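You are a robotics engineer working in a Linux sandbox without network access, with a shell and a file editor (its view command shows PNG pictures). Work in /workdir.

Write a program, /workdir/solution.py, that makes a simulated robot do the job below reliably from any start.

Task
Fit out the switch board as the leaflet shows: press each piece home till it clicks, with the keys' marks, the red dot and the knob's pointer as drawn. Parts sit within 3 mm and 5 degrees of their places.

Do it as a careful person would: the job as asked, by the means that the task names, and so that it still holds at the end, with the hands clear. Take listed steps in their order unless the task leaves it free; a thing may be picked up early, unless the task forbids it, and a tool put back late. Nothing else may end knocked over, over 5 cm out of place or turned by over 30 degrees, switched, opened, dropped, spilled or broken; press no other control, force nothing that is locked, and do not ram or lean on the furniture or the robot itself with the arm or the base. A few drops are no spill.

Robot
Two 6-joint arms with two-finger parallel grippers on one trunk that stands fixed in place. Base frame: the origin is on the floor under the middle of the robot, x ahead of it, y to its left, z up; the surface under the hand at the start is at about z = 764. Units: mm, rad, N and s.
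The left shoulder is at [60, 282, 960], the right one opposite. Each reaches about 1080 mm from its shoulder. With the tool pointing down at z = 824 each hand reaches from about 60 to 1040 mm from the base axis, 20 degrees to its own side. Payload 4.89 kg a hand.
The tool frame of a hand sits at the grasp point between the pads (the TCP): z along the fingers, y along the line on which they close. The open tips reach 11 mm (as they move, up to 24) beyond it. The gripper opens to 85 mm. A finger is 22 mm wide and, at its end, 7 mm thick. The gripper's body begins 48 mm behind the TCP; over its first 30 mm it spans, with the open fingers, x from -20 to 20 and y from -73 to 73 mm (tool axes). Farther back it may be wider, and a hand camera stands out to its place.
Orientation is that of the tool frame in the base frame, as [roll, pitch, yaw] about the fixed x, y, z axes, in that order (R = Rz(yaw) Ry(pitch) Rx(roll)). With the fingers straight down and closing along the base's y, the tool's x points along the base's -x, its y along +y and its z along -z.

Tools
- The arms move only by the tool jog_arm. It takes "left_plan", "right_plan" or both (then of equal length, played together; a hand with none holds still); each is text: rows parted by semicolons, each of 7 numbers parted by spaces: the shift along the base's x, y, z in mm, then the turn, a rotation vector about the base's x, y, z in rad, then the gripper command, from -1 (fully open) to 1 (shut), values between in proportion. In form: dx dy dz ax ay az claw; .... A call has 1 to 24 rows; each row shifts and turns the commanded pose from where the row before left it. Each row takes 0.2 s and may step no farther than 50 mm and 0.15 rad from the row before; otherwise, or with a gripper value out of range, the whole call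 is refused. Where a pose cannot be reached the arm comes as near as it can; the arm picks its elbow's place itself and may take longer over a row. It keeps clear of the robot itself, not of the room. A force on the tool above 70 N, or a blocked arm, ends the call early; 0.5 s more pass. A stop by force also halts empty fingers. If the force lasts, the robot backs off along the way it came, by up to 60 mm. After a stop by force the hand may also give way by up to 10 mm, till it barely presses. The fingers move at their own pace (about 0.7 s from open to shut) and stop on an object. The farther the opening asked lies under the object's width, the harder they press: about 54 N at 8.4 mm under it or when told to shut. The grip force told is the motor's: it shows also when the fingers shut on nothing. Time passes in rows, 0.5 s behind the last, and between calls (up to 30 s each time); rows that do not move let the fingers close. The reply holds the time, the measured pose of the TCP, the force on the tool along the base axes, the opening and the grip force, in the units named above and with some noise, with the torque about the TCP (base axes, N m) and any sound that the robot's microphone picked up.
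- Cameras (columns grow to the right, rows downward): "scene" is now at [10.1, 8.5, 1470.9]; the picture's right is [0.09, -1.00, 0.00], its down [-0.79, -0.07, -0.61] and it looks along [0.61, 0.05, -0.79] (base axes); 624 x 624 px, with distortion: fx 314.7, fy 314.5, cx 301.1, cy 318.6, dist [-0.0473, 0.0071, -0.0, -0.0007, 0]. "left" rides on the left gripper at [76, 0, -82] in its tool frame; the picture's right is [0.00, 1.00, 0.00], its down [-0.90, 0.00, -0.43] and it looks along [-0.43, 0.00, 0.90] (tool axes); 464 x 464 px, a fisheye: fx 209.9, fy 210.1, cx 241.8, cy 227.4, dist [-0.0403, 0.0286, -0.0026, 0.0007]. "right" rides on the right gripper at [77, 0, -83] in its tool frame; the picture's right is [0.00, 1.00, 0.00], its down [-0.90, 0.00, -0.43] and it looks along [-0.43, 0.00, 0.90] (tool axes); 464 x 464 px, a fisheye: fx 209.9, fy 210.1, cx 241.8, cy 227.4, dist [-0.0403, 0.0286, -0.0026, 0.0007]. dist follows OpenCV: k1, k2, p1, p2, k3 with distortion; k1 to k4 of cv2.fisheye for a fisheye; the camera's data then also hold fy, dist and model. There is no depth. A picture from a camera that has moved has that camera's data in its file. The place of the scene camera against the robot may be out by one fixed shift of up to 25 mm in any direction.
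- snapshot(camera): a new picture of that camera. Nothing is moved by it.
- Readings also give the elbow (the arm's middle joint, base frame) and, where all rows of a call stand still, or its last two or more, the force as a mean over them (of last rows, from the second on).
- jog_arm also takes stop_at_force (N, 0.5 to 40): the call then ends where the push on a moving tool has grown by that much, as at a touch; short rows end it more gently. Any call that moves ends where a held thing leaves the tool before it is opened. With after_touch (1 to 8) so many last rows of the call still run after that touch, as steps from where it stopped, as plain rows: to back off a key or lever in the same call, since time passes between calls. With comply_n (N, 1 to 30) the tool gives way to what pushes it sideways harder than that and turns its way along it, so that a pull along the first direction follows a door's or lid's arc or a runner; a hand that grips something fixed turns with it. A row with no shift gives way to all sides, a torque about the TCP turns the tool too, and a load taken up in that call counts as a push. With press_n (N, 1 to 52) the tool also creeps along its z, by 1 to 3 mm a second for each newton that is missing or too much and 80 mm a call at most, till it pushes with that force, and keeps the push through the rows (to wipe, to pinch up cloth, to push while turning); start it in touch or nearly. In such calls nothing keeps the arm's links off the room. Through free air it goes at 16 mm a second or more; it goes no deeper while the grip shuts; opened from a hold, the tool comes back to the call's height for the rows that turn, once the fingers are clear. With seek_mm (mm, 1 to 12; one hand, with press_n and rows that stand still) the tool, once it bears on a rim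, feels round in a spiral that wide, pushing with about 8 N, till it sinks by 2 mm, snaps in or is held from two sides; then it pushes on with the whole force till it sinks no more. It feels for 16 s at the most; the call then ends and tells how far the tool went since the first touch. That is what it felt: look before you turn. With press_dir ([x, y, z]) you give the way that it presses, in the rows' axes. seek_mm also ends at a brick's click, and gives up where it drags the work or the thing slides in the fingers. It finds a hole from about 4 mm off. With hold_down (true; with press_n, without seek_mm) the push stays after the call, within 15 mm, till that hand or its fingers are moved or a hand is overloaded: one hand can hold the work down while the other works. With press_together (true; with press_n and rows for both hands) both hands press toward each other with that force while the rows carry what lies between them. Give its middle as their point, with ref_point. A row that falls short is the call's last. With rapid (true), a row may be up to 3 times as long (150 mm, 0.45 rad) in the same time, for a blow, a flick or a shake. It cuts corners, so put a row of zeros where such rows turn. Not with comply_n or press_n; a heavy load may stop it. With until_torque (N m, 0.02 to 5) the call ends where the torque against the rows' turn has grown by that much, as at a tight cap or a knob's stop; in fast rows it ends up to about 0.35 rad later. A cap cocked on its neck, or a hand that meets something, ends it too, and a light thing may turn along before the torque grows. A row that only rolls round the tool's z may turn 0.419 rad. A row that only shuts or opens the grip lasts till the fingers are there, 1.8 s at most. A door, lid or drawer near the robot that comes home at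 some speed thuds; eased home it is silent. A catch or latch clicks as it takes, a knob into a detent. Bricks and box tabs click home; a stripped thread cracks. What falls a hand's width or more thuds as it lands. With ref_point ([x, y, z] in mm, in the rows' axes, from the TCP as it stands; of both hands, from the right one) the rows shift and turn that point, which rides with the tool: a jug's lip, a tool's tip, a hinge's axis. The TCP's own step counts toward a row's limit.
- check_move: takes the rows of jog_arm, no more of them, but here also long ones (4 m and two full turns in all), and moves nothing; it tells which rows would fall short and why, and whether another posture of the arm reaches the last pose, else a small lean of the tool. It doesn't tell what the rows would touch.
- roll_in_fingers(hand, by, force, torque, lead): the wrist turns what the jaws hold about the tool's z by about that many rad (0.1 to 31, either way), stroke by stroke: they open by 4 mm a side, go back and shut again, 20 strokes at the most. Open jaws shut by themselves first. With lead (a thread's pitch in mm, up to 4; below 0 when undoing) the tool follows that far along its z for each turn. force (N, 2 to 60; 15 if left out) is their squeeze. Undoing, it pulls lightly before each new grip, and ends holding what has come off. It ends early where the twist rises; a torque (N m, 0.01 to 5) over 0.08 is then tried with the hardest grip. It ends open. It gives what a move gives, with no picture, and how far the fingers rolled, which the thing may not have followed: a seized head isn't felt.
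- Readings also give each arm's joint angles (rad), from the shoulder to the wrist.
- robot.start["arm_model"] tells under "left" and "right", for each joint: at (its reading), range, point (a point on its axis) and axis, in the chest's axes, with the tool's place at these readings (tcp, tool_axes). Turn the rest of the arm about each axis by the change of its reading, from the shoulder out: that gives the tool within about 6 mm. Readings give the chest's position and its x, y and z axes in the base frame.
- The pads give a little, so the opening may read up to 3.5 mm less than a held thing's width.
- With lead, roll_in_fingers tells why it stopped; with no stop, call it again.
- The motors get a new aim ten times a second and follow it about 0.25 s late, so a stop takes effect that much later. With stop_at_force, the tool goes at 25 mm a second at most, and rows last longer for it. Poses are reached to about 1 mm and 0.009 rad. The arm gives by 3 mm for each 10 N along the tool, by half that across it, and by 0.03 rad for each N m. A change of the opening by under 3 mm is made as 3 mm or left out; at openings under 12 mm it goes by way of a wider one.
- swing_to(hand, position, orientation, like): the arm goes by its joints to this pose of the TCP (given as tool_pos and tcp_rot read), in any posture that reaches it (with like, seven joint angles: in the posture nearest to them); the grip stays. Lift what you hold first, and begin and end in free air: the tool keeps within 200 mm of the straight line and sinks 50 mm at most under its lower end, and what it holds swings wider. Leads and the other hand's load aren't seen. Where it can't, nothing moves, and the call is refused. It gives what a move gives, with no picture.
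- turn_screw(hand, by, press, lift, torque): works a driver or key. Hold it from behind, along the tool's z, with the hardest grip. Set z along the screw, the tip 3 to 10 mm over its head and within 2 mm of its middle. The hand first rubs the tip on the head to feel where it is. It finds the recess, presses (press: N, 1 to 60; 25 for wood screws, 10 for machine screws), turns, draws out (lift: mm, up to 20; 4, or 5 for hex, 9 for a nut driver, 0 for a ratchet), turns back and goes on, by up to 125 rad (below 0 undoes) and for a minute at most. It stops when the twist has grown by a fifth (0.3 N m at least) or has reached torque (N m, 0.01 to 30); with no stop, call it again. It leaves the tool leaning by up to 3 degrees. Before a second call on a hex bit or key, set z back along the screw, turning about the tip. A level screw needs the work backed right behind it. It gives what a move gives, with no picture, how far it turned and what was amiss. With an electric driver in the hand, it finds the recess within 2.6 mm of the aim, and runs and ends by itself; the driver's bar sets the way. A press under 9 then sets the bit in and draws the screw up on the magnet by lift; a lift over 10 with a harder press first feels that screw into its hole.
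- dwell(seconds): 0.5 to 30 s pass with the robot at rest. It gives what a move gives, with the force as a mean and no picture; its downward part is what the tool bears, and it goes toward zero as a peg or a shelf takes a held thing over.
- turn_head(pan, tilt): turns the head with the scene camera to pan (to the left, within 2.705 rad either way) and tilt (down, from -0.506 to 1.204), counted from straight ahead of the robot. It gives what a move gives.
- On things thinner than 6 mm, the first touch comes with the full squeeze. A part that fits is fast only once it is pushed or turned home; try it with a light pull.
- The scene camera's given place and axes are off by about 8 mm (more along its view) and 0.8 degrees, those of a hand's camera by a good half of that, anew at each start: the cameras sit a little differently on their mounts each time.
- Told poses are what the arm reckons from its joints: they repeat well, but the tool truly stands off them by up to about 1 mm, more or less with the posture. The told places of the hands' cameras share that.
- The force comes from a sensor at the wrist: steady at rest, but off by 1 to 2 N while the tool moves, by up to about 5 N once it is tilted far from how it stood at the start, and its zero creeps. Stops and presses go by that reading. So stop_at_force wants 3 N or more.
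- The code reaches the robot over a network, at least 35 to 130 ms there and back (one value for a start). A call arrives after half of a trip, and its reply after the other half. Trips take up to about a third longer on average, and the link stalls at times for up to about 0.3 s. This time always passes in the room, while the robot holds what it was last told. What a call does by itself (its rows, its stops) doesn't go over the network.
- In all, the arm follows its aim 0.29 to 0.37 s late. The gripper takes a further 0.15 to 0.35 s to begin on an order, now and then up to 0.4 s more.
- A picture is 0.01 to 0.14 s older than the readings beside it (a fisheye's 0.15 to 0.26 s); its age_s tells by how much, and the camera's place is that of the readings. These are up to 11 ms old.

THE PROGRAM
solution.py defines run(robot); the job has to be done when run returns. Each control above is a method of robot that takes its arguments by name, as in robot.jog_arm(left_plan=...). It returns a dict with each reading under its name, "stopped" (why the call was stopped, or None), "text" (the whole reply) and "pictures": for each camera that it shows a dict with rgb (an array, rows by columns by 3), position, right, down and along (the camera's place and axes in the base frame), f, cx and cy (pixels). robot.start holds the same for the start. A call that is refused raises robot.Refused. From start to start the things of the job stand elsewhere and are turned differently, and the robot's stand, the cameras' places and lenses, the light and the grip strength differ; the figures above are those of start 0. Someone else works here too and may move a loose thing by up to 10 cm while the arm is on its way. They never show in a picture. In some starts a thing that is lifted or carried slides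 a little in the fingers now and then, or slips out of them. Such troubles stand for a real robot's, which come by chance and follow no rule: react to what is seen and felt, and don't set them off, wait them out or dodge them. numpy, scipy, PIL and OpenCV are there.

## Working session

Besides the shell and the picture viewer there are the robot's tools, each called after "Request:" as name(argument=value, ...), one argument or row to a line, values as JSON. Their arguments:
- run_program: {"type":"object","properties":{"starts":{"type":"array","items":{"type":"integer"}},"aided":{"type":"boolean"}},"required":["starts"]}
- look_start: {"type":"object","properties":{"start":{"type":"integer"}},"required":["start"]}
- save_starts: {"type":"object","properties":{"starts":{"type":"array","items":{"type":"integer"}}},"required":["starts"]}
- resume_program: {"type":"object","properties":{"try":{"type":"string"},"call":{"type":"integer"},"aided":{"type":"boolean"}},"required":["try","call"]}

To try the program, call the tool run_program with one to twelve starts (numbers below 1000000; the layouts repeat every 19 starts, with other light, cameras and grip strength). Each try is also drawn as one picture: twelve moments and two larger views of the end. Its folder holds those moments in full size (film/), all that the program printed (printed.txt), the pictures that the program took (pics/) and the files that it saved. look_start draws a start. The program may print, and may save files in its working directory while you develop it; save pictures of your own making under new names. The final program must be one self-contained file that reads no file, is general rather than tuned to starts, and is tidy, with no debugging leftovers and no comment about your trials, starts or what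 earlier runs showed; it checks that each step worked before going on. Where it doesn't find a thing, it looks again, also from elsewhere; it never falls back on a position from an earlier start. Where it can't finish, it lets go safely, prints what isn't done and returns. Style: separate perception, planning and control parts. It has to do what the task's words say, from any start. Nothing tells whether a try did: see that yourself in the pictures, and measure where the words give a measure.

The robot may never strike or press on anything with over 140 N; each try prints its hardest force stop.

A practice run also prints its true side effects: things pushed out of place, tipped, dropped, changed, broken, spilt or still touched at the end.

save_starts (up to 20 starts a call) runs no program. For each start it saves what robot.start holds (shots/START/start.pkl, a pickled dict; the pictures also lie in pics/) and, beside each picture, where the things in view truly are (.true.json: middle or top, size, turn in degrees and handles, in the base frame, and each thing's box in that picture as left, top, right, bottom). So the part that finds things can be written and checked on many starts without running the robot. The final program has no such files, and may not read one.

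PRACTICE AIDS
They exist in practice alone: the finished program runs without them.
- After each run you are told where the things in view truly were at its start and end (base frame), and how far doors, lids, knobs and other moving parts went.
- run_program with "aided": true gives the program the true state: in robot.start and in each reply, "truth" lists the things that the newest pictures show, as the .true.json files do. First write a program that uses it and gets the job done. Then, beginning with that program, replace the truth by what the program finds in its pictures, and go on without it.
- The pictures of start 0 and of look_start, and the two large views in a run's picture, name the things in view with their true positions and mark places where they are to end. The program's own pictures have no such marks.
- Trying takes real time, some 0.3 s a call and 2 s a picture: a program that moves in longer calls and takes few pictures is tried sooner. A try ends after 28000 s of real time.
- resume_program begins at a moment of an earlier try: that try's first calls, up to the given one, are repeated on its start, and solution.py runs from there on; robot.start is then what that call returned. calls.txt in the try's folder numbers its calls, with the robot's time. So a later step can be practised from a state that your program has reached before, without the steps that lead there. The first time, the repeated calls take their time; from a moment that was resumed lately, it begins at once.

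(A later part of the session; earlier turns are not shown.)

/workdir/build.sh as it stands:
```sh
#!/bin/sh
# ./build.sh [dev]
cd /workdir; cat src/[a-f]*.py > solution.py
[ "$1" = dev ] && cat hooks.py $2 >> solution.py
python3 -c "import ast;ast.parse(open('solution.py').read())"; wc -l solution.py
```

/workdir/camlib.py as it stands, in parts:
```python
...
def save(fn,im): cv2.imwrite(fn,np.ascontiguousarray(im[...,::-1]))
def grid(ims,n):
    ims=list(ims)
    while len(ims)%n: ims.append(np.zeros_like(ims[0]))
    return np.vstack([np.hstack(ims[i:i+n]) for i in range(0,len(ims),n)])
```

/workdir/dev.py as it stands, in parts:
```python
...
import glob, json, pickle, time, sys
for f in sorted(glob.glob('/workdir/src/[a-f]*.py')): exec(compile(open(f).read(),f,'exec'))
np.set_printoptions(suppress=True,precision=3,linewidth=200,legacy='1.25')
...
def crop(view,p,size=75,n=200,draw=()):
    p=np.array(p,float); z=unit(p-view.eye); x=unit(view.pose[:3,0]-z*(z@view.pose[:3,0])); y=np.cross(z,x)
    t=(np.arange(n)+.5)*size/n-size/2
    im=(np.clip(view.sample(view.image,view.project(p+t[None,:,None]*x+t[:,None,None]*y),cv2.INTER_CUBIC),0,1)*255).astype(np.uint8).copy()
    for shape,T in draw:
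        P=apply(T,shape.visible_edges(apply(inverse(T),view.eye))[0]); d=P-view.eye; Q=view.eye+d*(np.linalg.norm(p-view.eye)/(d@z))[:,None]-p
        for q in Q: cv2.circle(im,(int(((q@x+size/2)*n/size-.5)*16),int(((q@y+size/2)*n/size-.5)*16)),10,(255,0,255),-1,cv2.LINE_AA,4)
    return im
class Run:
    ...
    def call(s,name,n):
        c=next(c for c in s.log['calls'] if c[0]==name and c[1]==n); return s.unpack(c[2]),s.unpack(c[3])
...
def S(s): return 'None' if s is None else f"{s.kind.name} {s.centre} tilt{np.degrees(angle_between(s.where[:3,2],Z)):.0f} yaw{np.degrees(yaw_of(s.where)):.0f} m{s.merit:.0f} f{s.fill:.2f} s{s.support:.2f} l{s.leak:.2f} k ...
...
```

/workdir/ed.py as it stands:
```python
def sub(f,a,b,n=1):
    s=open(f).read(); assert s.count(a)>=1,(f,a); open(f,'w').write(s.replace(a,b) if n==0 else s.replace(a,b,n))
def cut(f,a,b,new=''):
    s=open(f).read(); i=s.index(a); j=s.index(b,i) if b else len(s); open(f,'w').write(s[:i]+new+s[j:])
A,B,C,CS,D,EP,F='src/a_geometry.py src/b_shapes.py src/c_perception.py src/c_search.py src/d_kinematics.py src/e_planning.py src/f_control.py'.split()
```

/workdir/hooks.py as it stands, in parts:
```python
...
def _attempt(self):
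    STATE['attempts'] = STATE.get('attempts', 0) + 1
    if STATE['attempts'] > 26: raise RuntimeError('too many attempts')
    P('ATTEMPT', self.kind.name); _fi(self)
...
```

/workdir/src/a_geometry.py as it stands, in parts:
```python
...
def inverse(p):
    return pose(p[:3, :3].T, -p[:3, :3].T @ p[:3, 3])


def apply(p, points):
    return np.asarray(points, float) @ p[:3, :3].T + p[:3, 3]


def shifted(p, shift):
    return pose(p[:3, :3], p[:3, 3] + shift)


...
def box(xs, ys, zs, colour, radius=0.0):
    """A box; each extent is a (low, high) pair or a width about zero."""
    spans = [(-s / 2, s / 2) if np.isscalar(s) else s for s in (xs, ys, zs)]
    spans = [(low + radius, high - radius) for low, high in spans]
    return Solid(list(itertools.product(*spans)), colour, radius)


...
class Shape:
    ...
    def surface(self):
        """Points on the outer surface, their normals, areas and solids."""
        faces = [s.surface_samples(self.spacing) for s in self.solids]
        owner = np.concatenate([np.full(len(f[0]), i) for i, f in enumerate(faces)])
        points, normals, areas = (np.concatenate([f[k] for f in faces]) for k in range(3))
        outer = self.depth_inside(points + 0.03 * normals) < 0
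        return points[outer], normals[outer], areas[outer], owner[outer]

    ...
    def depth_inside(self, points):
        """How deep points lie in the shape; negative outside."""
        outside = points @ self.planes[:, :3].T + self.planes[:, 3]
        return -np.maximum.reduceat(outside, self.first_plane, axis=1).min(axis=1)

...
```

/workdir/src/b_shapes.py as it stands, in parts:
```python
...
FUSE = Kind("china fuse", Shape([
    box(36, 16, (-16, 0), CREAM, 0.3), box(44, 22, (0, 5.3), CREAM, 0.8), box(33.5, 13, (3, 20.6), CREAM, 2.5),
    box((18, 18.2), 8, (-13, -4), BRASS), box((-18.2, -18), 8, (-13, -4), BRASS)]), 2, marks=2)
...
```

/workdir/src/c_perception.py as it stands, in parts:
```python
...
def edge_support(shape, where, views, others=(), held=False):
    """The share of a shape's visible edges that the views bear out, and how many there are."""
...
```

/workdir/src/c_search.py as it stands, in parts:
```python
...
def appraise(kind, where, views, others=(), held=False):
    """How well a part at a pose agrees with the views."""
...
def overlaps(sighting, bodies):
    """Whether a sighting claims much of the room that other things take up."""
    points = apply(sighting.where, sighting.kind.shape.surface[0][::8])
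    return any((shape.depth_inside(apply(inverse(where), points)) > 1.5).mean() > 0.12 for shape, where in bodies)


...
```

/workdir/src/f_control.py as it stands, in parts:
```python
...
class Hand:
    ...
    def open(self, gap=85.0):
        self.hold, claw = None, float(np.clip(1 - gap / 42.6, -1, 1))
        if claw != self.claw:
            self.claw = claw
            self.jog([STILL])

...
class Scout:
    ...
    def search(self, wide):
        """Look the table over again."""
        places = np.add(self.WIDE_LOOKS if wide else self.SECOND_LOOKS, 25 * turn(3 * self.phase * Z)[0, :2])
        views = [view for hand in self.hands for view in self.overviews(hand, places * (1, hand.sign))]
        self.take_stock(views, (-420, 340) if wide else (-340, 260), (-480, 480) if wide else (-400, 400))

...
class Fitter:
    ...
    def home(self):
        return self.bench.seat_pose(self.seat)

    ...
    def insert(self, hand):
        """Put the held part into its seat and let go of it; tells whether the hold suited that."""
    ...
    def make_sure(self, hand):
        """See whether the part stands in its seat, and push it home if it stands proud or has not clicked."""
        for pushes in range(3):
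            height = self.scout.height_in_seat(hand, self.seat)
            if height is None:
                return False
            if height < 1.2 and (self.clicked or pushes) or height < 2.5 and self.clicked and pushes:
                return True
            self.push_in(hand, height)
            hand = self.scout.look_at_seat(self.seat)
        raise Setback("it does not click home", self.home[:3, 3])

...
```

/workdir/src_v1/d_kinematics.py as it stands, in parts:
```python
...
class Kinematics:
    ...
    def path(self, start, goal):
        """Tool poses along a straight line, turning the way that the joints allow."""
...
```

```bash
cd /workdir && cat > /tmp/e.py <<'E'
import sys; sys.path.insert(0,'/workdir')
from ed import *
sub(CS,'''    points = apply(sighting.where, sighting.kind.shape.surface[0][::8])
    return any((shape.depth_inside(apply(inverse(where), points)) > 1.5).mean() > 0.12 for shape, where in bodies)''','''    points, normals = (column[::8] for column in sighting.kind.shape.surface[:2])
    points = apply(sighting.where, points - 2 * normals)
    return any((shape.depth_inside(apply(inverse(where), points)) > 0).mean() > 0.12 for shape, where in bodies)''')
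E
python3 /tmp/e.py; cat src/d_kinematics.py; grep -n "find_seated" runs/012_start*/trace.txt | grep -i "fuse\|None" | cut -c1-220
```

```text
# =============================================================================
# Planning
# =============================================================================

DOWN = np.diag([-1.0, 1.0, -1.0])


def signed_angle(a, b, axis):
    a, b = a - axis * (a @ axis), b - axis * (b @ axis)
    return np.arctan2(axis @ cross(a, b), a @ b)


def cross(a, b):
    return np.array([a[1] * b[2] - a[2] * b[1], a[2] * b[0] - a[0] * b[2], a[0] * b[1] - a[1] * b[0]])


class Kinematics:
    """One six-joint arm, kept in the posture family that it starts in."""

    def __init__(self, start, side):
        model = start["arm_model"][side]
        chest = pose(np.array(start["chest axes"]).T, start["chest position"])
        real = [i for i, axis in enumerate(model["axis"]) if np.linalg.norm(axis) > 0.5]
        self.rest = np.array(model["at"])[real]
        self.limits = np.array(model["range"])[real]
        self.points = apply(chest, np.array(model["point"])[real])
        self.axes = unit(np.array(model["axis"])[real] @ chest[:3, :3].T)
        axes = Rotation.from_matrix(np.array(model["tool_axes"]).T).as_matrix()
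        self.tool = chest @ pose(axes, model["tcp"])
        self.hand_length = (self.tool[:3, 3] - self.points[4]) @ self.tool[:3, 2]
        self.wrist = self.tool[:3, 3] - self.hand_length * self.tool[:3, 2]

    def links(self, joints):
        """How each link has moved from rest."""
        moves = [np.eye(4)]
        for point, axis, angle in zip(self.points, self.axes, joints - self.rest):
            rotation = turn(axis * angle)
            moves.append(moves[-1] @ pose(rotation, point - rotation @ point))
        return moves[1:]

    def forward(self, joints):
        return self.links(joints)[-1] @ self.tool

    def joints_for(self, tool, margin=0.15):
        """The joint angles for a tool pose, or None if it is out of easy reach."""
        points, axes, across = self.points, self.axes, self.axes[1]
        wrist = tool[:3, 3] - self.hand_length * tool[:3, 2] - points[0]
        rest = self.wrist - points[0]
        offset, radius = rest @ across, np.hypot(*wrist[:2])
        if radius < abs(offset) + 150:
            return None
        ahead = unit((rest - offset * across) * (1, 1, 0))
        pan = signed_angle(np.sqrt(radius ** 2 - offset ** 2) * ahead + offset * across, wrist, axes[0])
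        back = turn(-pan * axes[0])
        wrist, hand = back @ wrist + points[0], back @ tool[:3, :3]
        if abs(hand[:, 2] @ across) > 0.95:
            return None
        fifth = unit(cross(hand[:, 2], across)) * np.sign(axes[4] @ cross(self.tool[:3, 2], across))
        flat = np.eye(3) - np.outer(across, across)
        goal = flat @ (wrist - fifth * ((self.wrist - points[3]) @ axes[4]) - points[1])
        upper, fore = flat @ (points[2] - points[1]), flat @ (points[3] - points[2])
        bend = (goal @ goal - upper @ upper - fore @ fore) / (2 * np.sqrt((upper @ upper) * (fore @ fore)))
        if not -1 < bend < np.cos(2 * margin):
            return None
        rest_bend = signed_angle(upper, fore, across)
        elbow = np.sign(rest_bend) * np.arccos(bend) - rest_bend
        shoulder = signed_angle(upper + turn(elbow * across) @ fore, goal, across)
        pitch = signed_angle(axes[4], fifth, across)
        hand = turn(-pitch * across) @ hand
        swing = signed_angle(self.tool[:3, 2], hand[:, 2], axes[4])
        roll = signed_angle(self.tool[:3, 0], turn(-swing * axes[4]) @ hand[:, 0], axes[5])
        joints = self.rest + (pan, shoulder, elbow * np.sign(axes[2] @ across),
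                              (pitch - shoulder - elbow) * np.sign(axes[3] @ across), swing, roll)
        middle = self.limits.mean(1)
        joints = middle + wrap(joints - middle)
        if np.any(np.abs(joints - middle) > np.ptp(self.limits, axis=1) / 2 - margin):
            return None
        return joints

    def path(self, start, goal):
        """Tool poses along a straight line, turning the way that the joints allow."""
        first, last = self.joints_for(start, 0.0), self.joints_for(goal, 0.0)
        length = np.linalg.norm(goal[:3, 3] - start[:3, 3])
        if first is None or last is None:
            steps = offset_between(start, goal)
            return [nudged(start, steps * t) for t in np.linspace(0, 1, 41)]
        count = 2 + int(length / 8 + np.abs(last - first).max() / 0.03)
        path = []
        for t in np.linspace(0, 1, count):
            by_joints = self.forward(first + t * (last - first))
            path.append(pose(by_joints[:3, :3], start[:3, 3] + t * (goal[:3, 3] - start[:3, 3])))
        return [start] + path[1:-1] + [goal]
runs/012_start38/trace.txt:213:[ 651 #359] find_seated china fuse [706.4 107.8 817.2] tilt0 yaw0 m-136 f-0.33 s0.44 l0.01 k0.00 ERR[-0.6 -0.2  2.2] t0 y-1 off [ 0.  -0.1  2.1] (0.1s)
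runs/012_start38/trace.txt:224:[ 695 #379] find_seated china fuse [705.8 108.1 815.7] tilt0 yaw0 m377 f0.70 s0.65 l0.05 k0.00 ERR[-1.2  0.1  0.7] t0 y-1 off [ 0.  -0.   0.9] (0.1s)
runs/012_start45/trace.txt:216:[ 649 #370] find_seated china fuse [607.   57.9 816.1] tilt0 yaw0 m-26 f-0.06 s0.50 l0.00 k0.00 ERR[ 0.  -0.1  1.1] t0 y-1 off [0.  0.1 1.6] (0.1s)
runs/012_start45/trace.txt:227:[ 692 #390] find_seated china fuse [605.2  57.7 814.9] tilt0 yaw-0 m353 f0.64 s0.63 l0.01 k0.00 ERR[-0.8 -0.3 -0.1] t0 y-1 off [-0.   0.1  0.7] (0.1s)
runs/012_start49/trace.txt:193:[ 569 #323] find_seated china fuse [606.4 107.7 816.9] tilt0 yaw-0 m-188 f-0.41 s0.48 l0.00 k0.00 ERR[ 0.4 -0.3  1.9] t0 y-1 off [-0.   0.1  1.8] (0.1s)
runs/012_start49/trace.txt:204:[ 606 #342] find_seated china fuse [605.9 108.9 815.1] tilt0 yaw1 m231 f0.48 s0.59 l0.08 k0.00 ERR[-0.1  0.9  0.1] t0 y-0 off [ 0.1 -0.   0.9] (0.1s)
```

```bash
cd /workdir && grep -n "ATTEMPT\|SETBACK\|=====\|MOVE FAILED\|PUSHED" runs/012_start42/trace.txt | cut -c1-160 | head -70; grep -n "pilot" runs/012_start42/trace.txt | cut -c1-200 | head -20
```

```text
15:[  81 #54] ATTEMPT piano switch
41:[ 148 #84] fill ======== piano switch None (5.4s)
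42:[ 148 #84] ATTEMPT piano switch
69:[ 246 #129] fill ======== piano switch None (4.8s)
70:[ 246 #129] ATTEMPT piano switch
73:[ 246 #129] SETBACK there is no room to grip it [884.9 315.8 784. ]
78:[ 271 #142] ATTEMPT piano switch
81:[ 271 #142] SETBACK there is no room to grip it [885.4 315.8 783.8]
85:[ 291 #153] ATTEMPT piano switch
88:[ 291 #153] SETBACK there is no room to grip it [885.4 315.8 783.8]
92:[ 311 #164] ATTEMPT piano switch
95:[ 311 #164] SETBACK there is no room to grip it [885.4 315.8 783.8]
100:[ 331 #175] ATTEMPT piano switch
103:[ 331 #175] SETBACK there is no room to grip it [885.4 315.8 783.8]
108:[ 352 #186] ATTEMPT piano switch
111:[ 352 #186] SETBACK there is no room to grip it [885.4 315.9 783.8]
115:[ 372 #197] ATTEMPT piano switch
118:[ 372 #197] SETBACK there is no room to grip it [885.4 315.9 783.8]
123:[ 392 #208] ATTEMPT piano switch
126:[ 392 #208] SETBACK there is no room to grip it [885.4 315.9 783.8]
127:[ 399 #209] fill ======== piano switch there is no room to grip it (28.4s)
128:[ 399 #209] ATTEMPT piano switch
131:[ 399 #209] SETBACK there is no room to grip it [885.4 315.9 783.8]
136:[ 413 #219] ATTEMPT piano switch
139:[ 413 #219] SETBACK there is no room to grip it [885.4 315.9 783.8]
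144:[ 434 #230] ATTEMPT piano switch
147:[ 434 #230] SETBACK there is no room to grip it [885.4 315.9 783.8]
151:[ 454 #241] ATTEMPT piano switch
154:[ 454 #241] SETBACK there is no room to grip it [885.4 315.9 783.8]
159:[ 474 #252] ATTEMPT piano switch
162:[ 474 #252] SETBACK there is no room to grip it [885.4 315.9 783.8]
167:[ 494 #263] ATTEMPT piano switch
170:[ 494 #263] SETBACK there is no room to grip it [885.4 315.9 783.8]
175:[ 515 #274] ATTEMPT piano switch
178:[ 515 #274] SETBACK there is no room to grip it [885.4 315.9 783.8]
182:[ 536 #285] ATTEMPT piano switch
185:[ 536 #285] SETBACK there is no room to grip it [885.4 315.9 783.8]
186:[ 544 #286] fill ======== piano switch there is no room to grip it (32.8s)
187:[ 544 #286] ATTEMPT bell push
189:[ 544 #286] SETBACK there is no room to grip it [722.5 259.7 788.5]
194:[ 559 #296] ATTEMPT bell push
196:[ 559 #296] SETBACK there is no room to grip it [722.5 259.7 788.5]
201:[ 580 #307] ATTEMPT bell push
203:[ 580 #307] SETBACK there is no room to grip it [722.5 259.7 788.5]
208:[ 602 #318] ATTEMPT bell push
210:[ 602 #318] SETBACK there is no room to grip it [722.5 259.7 788.5]
215:[ 623 #329] ATTEMPT bell push
217:[ 623 #329] SETBACK there is no room to grip it [722.5 259.7 788.5]
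222:[ 644 #340] ATTEMPT bell push
224:[ 644 #340] SETBACK there is no room to grip it [722.5 259.7 788.5]
229:[ 666 #351] ATTEMPT bell push
231:[ 666 #351] SETBACK there is no room to grip it [722.5 259.7 788.5]
236:[ 687 #362] ATTEMPT bell push
238:[ 687 #362] SETBACK there is no room to grip it [722.5 259.7 788.5]
239:[ 696 #363] fill ======== bell push there is no room to grip it (41.3s)
14:        pilot lamp [579.6 300.  785.2] tilt90 yaw-22 m666 f1.07 s0.70 l0.01 k0.00 ERR[-0.4 -1.   1.2] t-0 y0 (11.3s)
```

```bash
cd /workdir && cat > t_a.py <<'E'
from dev import *
ims=[]
for name,ns in (('012_start38',(359,379)),('012_start49',(323,342))):
    R=Run(name)
    for n in ns:
        (k,home,views,others,held),r=R.call('find_seated',n)
        print(name,n,S(r),held)
        for h in (0,1,2,2.5,5):
            s=appraise(k,shifted(home,h*Z),views,others,held); print('  ',h,S(s),[round(edge_support(k.shape,s.where,[v],others,held)[0],2) for v in views])
        for v in views:
            ims+=[crop(v,home[:3,3]+8*Z,70,250),crop(v,home[:3,3]+8*Z,70,250,[(k.shape,home)])]
save(grid(ims,4),'/tmp/a.png')
E
python3 t_a.py; grep -n "def save\|def grid" -A4 camlib.py
```

```text
012_start38 359 china fuse [706.411 107.759 817.205] tilt0 yaw0 m0 f0.00 s0.00 l0.00 k0.00 False
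   0 china fuse [706.394 107.845 815.101] tilt0 yaw0 m-185 f-0.47 s0.39 l0.00 k0.00 [0.46, 0.29]
   1 china fuse [706.394 107.845 816.101] tilt0 yaw0 m-153 f-0.40 s0.37 l0.00 k0.00 [0.47, 0.24]
   2 china fuse [706.394 107.845 817.101] tilt0 yaw0 m-151 f-0.38 s0.42 l0.01 k0.00 [0.47, 0.36]
   2.5 china fuse [706.394 107.845 817.601] tilt0 yaw0 m-140 f-0.36 s0.41 l0.01 k0.00 [0.45, 0.36]
   5 china fuse [706.394 107.845 820.101] tilt0 yaw0 m-128 f-0.39 s0.30 l0.01 k0.00 [0.38, 0.2]
012_start38 379 china fuse [705.83  108.058 815.72 ] tilt0 yaw0 m0 f0.00 s0.00 l0.00 k0.00 False
   0 china fuse [705.804 108.069 814.81 ] tilt0 yaw0 m355 f0.76 s0.54 l0.06 k0.00 [0.55, 0.53]
   1 china fuse [705.804 108.069 815.81 ] tilt0 yaw0 m366 f0.71 s0.64 l0.08 k0.00 [0.63, 0.65]
   2 china fuse [705.804 108.069 816.81 ] tilt0 yaw0 m288 f0.68 s0.46 l0.08 k0.00 [0.61, 0.27]
   2.5 china fuse [705.804 108.069 817.31 ] tilt0 yaw0 m273 f0.65 s0.44 l0.07 k0.00 [0.55, 0.29]
   5 china fuse [705.804 108.069 819.81 ] tilt0 yaw0 m208 f0.49 s0.42 l0.07 k0.00 [0.46, 0.36]
012_start49 323 china fuse [606.4   107.677 816.944] tilt0 yaw-0 m0 f0.00 s0.00 l0.00 k0.00 False
   0 china fuse [606.417 107.576 815.156] tilt0 yaw0 m-212 f-0.50 s0.44 l0.00 k0.00 [0.45, 0.41]
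   1 china fuse [606.417 107.576 816.156] tilt0 yaw0 m-174 f-0.41 s0.44 l0.00 k0.00 [0.51, 0.35]
   2 china fuse [606.417 107.576 817.156] tilt0 yaw0 m-160 f-0.37 s0.47 l0.00 k0.00 [0.48, 0.46]
   2.5 china fuse [606.417 107.576 817.656] tilt0 yaw0 m-147 f-0.35 s0.43 l0.00 k0.00 [0.45, 0.41]
   5 china fuse [606.417 107.576 820.156] tilt0 yaw0 m-135 f-0.37 s0.35 l0.02 k0.00 [0.39, 0.28]
012_start49 342 china fuse [605.928 108.875 815.06 ] tilt0 yaw1 m0 f0.00 s0.00 l0.00 k0.00 False
   0 china fuse [605.867 108.881 814.178] tilt0 yaw1 m172 f0.42 s0.44 l0.06 k0.00 [0.41, 0.49]
   1 china fuse [605.867 108.881 815.178] tilt0 yaw1 m233 f0.49 s0.58 l0.08 k0.00 [0.52, 0.67]
   2 china fuse [605.867 108.881 816.178] tilt0 yaw1 m186 f0.48 s0.40 l0.08 k0.00 [0.45, 0.34]
   2.5 china fuse [605.867 108.881 816.678] tilt0 yaw1 m169 f0.45 s0.38 l0.07 k0.00 [0.4, 0.36]
   5 china fuse [605.867 108.881 819.178] tilt0 yaw1 m111 f0.30 s0.34 l0.08 k0.00 [0.34, 0.34]
22:def save(fn,im): cv2.imwrite(fn,np.ascontiguousarray(im[...,::-1]))
23:def grid(ims,n):
24-    ims=list(ims)
25-    while len(ims)%n: ims.append(np.zeros_like(ims[0]))
26-    return np.vstack([np.hstack(ims[i:i+n]) for i in range(0,len(ims),n)])Traceback (most recent call last):
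  File "/workdir/t_a.py", line 12, in <module>
    save(grid(ims,4),'/tmp/a.png')
    ~~~~^^^^^^^^^^^^^^^^^^^^^^^^^^
  File "/workdir/camlib.py", line 22, in save
    def save(fn,im): cv2.imwrite(fn,np.ascontiguousarray(im[...,::-1]))
                                                         ~~^^^^^^^^^^
TypeError: string indices must be integers, not 'tuple'
```

```bash
cd /workdir && sed -i "s#save(grid(ims,4),'/tmp/a.png')#save('/tmp/a.png',grid(ims,4))#" t_a.py && python3 t_a.py >/dev/null
```

```text
(no output)
```

View /tmp/a.png

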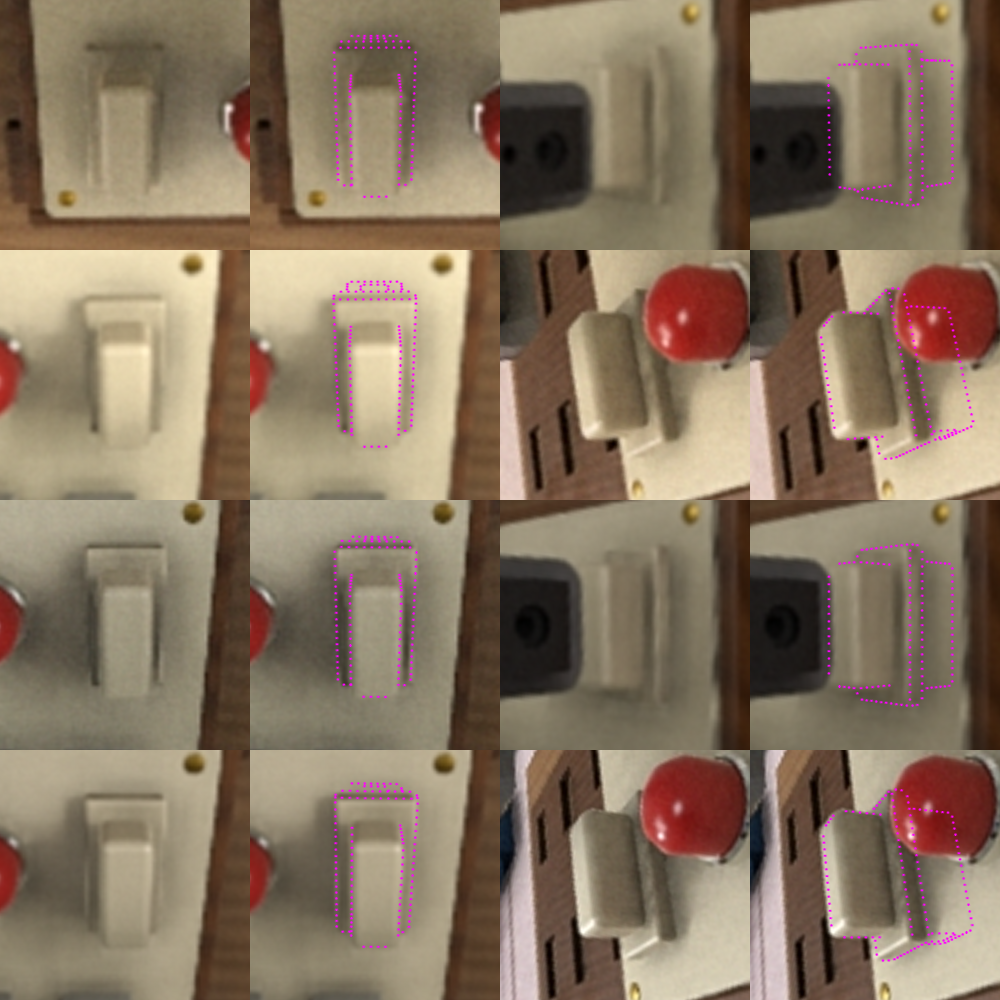

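```bash
cd /workdir && cat > t_a.py <<'E'
from dev import *
import re
for name in ('012_start42','012_start38','012_start45','012_start49'):
    R=Run(name); last=None; print(name)
    for c in R.log['calls']:
        t=[t for t in c[4] if t['name']=='pilot lamp']
        if t and (last is None or np.linalg.norm(np.subtract(t[0]['centre'],last))>2):
            last=t[0]['centre']; print('  ',c[1],c[0],t[0])
E
python3 t_a.py; ls runs/012_start42 runs/012_start42/film | head -40
```

```text
012_start42
   16 calibrate {'name': 'pilot lamp', 'centre': [580.0, 301.0, 784.0], 'tilt': 90, 'yaw': 79.0}
   73 track_board {'name': 'pilot lamp', 'centre': [514.0, 455.0, 777.0], 'tilt': 100, 'yaw': 23.0}
012_start38
   16 calibrate {'name': 'pilot lamp', 'centre': [898.0, 279.0, 785.0], 'tilt': 90, 'yaw': -48.0}
   275 find_held {'name': 'pilot lamp', 'centre': [503.0, 7.0, 862.0], 'tilt': 45, 'yaw': 52.0}
   287 track_board {'name': 'pilot lamp', 'centre': [707.0, 68.0, 870.0], 'tilt': 1, 'yaw': 85.0}
   296 track_board {'name': 'pilot lamp', 'centre': [707.0, 67.0, 814.0], 'tilt': 0, 'yaw': 85.0}
012_start45
   16 calibrate {'name': 'pilot lamp', 'centre': [423.0, 190.0, 777.0], 'tilt': 100, 'yaw': 39.0}
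   302 find_held {'name': 'pilot lamp', 'centre': [402.0, -12.0, 863.0], 'tilt': 50, 'yaw': 1.0}
   314 track_board {'name': 'pilot lamp', 'centre': [606.0, 18.0, 869.0], 'tilt': 2, 'yaw': -2.0}
   323 track_board {'name': 'pilot lamp', 'centre': [607.0, 18.0, 814.0], 'tilt': 0, 'yaw': -2.0}
012_start49
   16 calibrate {'name': 'pilot lamp', 'centre': [538.0, 260.0, 790.0], 'tilt': 0, 'yaw': -90.0}
   270 track_board {'name': 'pilot lamp', 'centre': [606.0, 68.0, 870.0], 'tilt': 7, 'yaw': -87.0}
   282 track_board {'name': 'pilot lamp', 'centre': [606.0, 68.0, 814.0], 'tilt': 0, 'yaw': -86.0}
runs/012_start42:
calls.txt
film
film.png
log.pkl
pics
printed.txt
solution.py
trace.txt

runs/012_start42/film:
00_0s.png
01_21s.png
02_61s.png
03_98s.png
04_122s.png
05_173s.png
06_217s.png
07_302s.png
08_379s.png
09_470s.png
10_657s.png
11_696s.png
```

```bash
cd /workdir && python3 - <<'E'
import cv2,glob,numpy as np
fs=sorted(glob.glob('runs/012_start42/film/*.png'))
ims=[cv2.imread(f) for f in fs[:6]]; print(ims[0].shape)
ims=[cv2.resize(i,None,fx=520/i.shape[1],fy=520/i.shape[1],interpolation=cv2.INTER_AREA) for i in ims]
cv2.imwrite('/tmp/a.png',np.vstack([np.hstack(ims[:3]),np.hstack(ims[3:])]))
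E
```

```text
(400, 640, 3)
```

View /tmp/a.png

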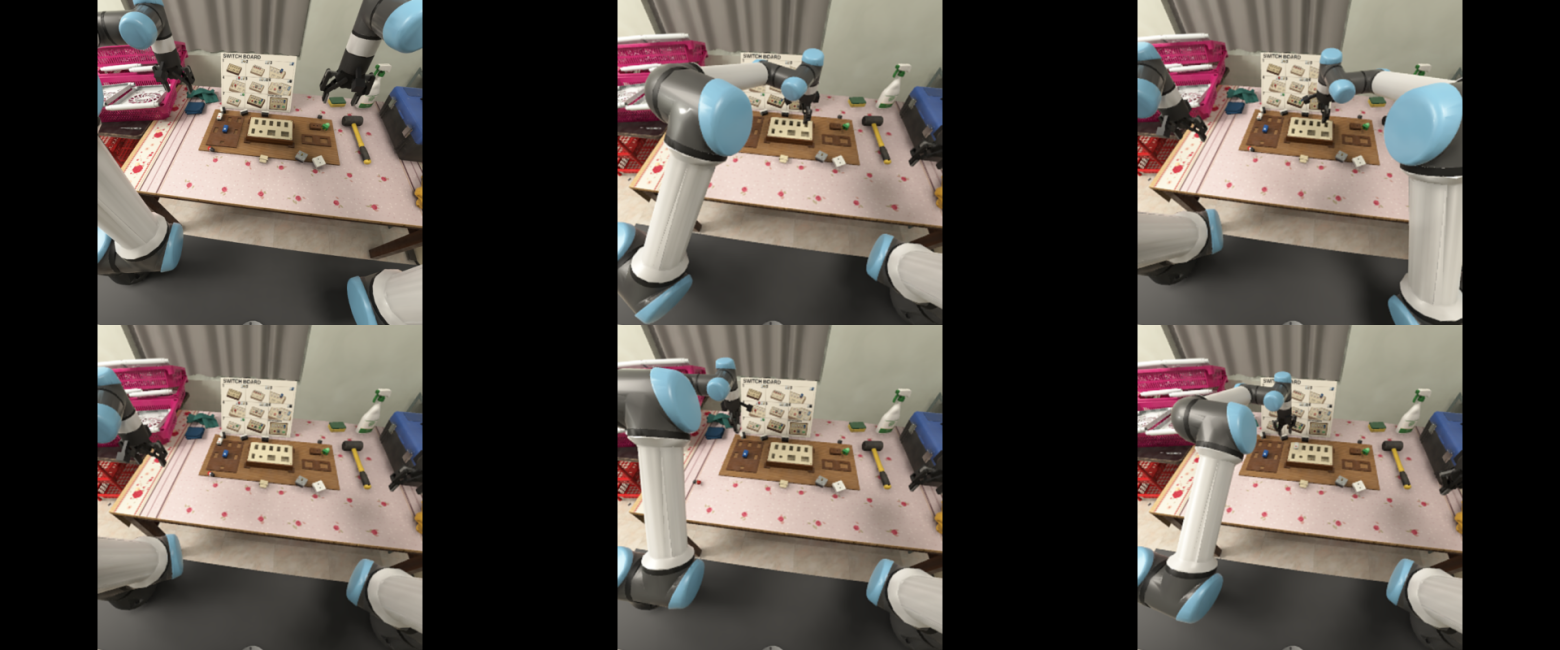

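```bash
cd /workdir && cat > /tmp/e.py <<'E'
import sys; sys.path.insert(0,'/workdir')
from ed import *
sub(F,'''            if height < 1.2 and (self.clicked or pushes) or height < 2.5 and self.clicked and pushes:''','''            if self.clicked and height < 2.6 or pushes and height < 1.2:''')
sub(B,'''box(33.5, 13, (3, 20.6), CREAM, 2.5)''','''box(33.5, 13, (3, 21), CREAM, 2.5)''')
sub('hooks.py',"STATE['attempts'] > 26","STATE['attempts'] > 32")
E
python3 /tmp/e.py; ./build.sh dev; cat > sumry.py <<'E'
import sys,glob,re
for d in sorted(glob.glob(f'/workdir/runs/{sys.argv[1]}*')):
    try: L=open(d+'/trace.txt').read().splitlines()
    except: print(d,'no trace'); continue
    ok=sum('========' in l and ' None' in l for l in L); att=sum('ATTEMPT' in l for l in L)
    print(d.split('/')[-1],f'ok {ok} attempts {att}',L[-1][:40],'| !!!',sum('!!!' in l for l in L),'| handovers',sum('hand_over' in l for l in L))
    for l in L:
        if re.search('SETBACK|MOVE FAILED|PUSHED|Error|lay_down',l) or ('========' in l and ' None' not in l) or ('call [' in l and 'snap' not in l and 'click' not in l): print('      ',l[:150])
E
```

```text
2401 solution.py
```

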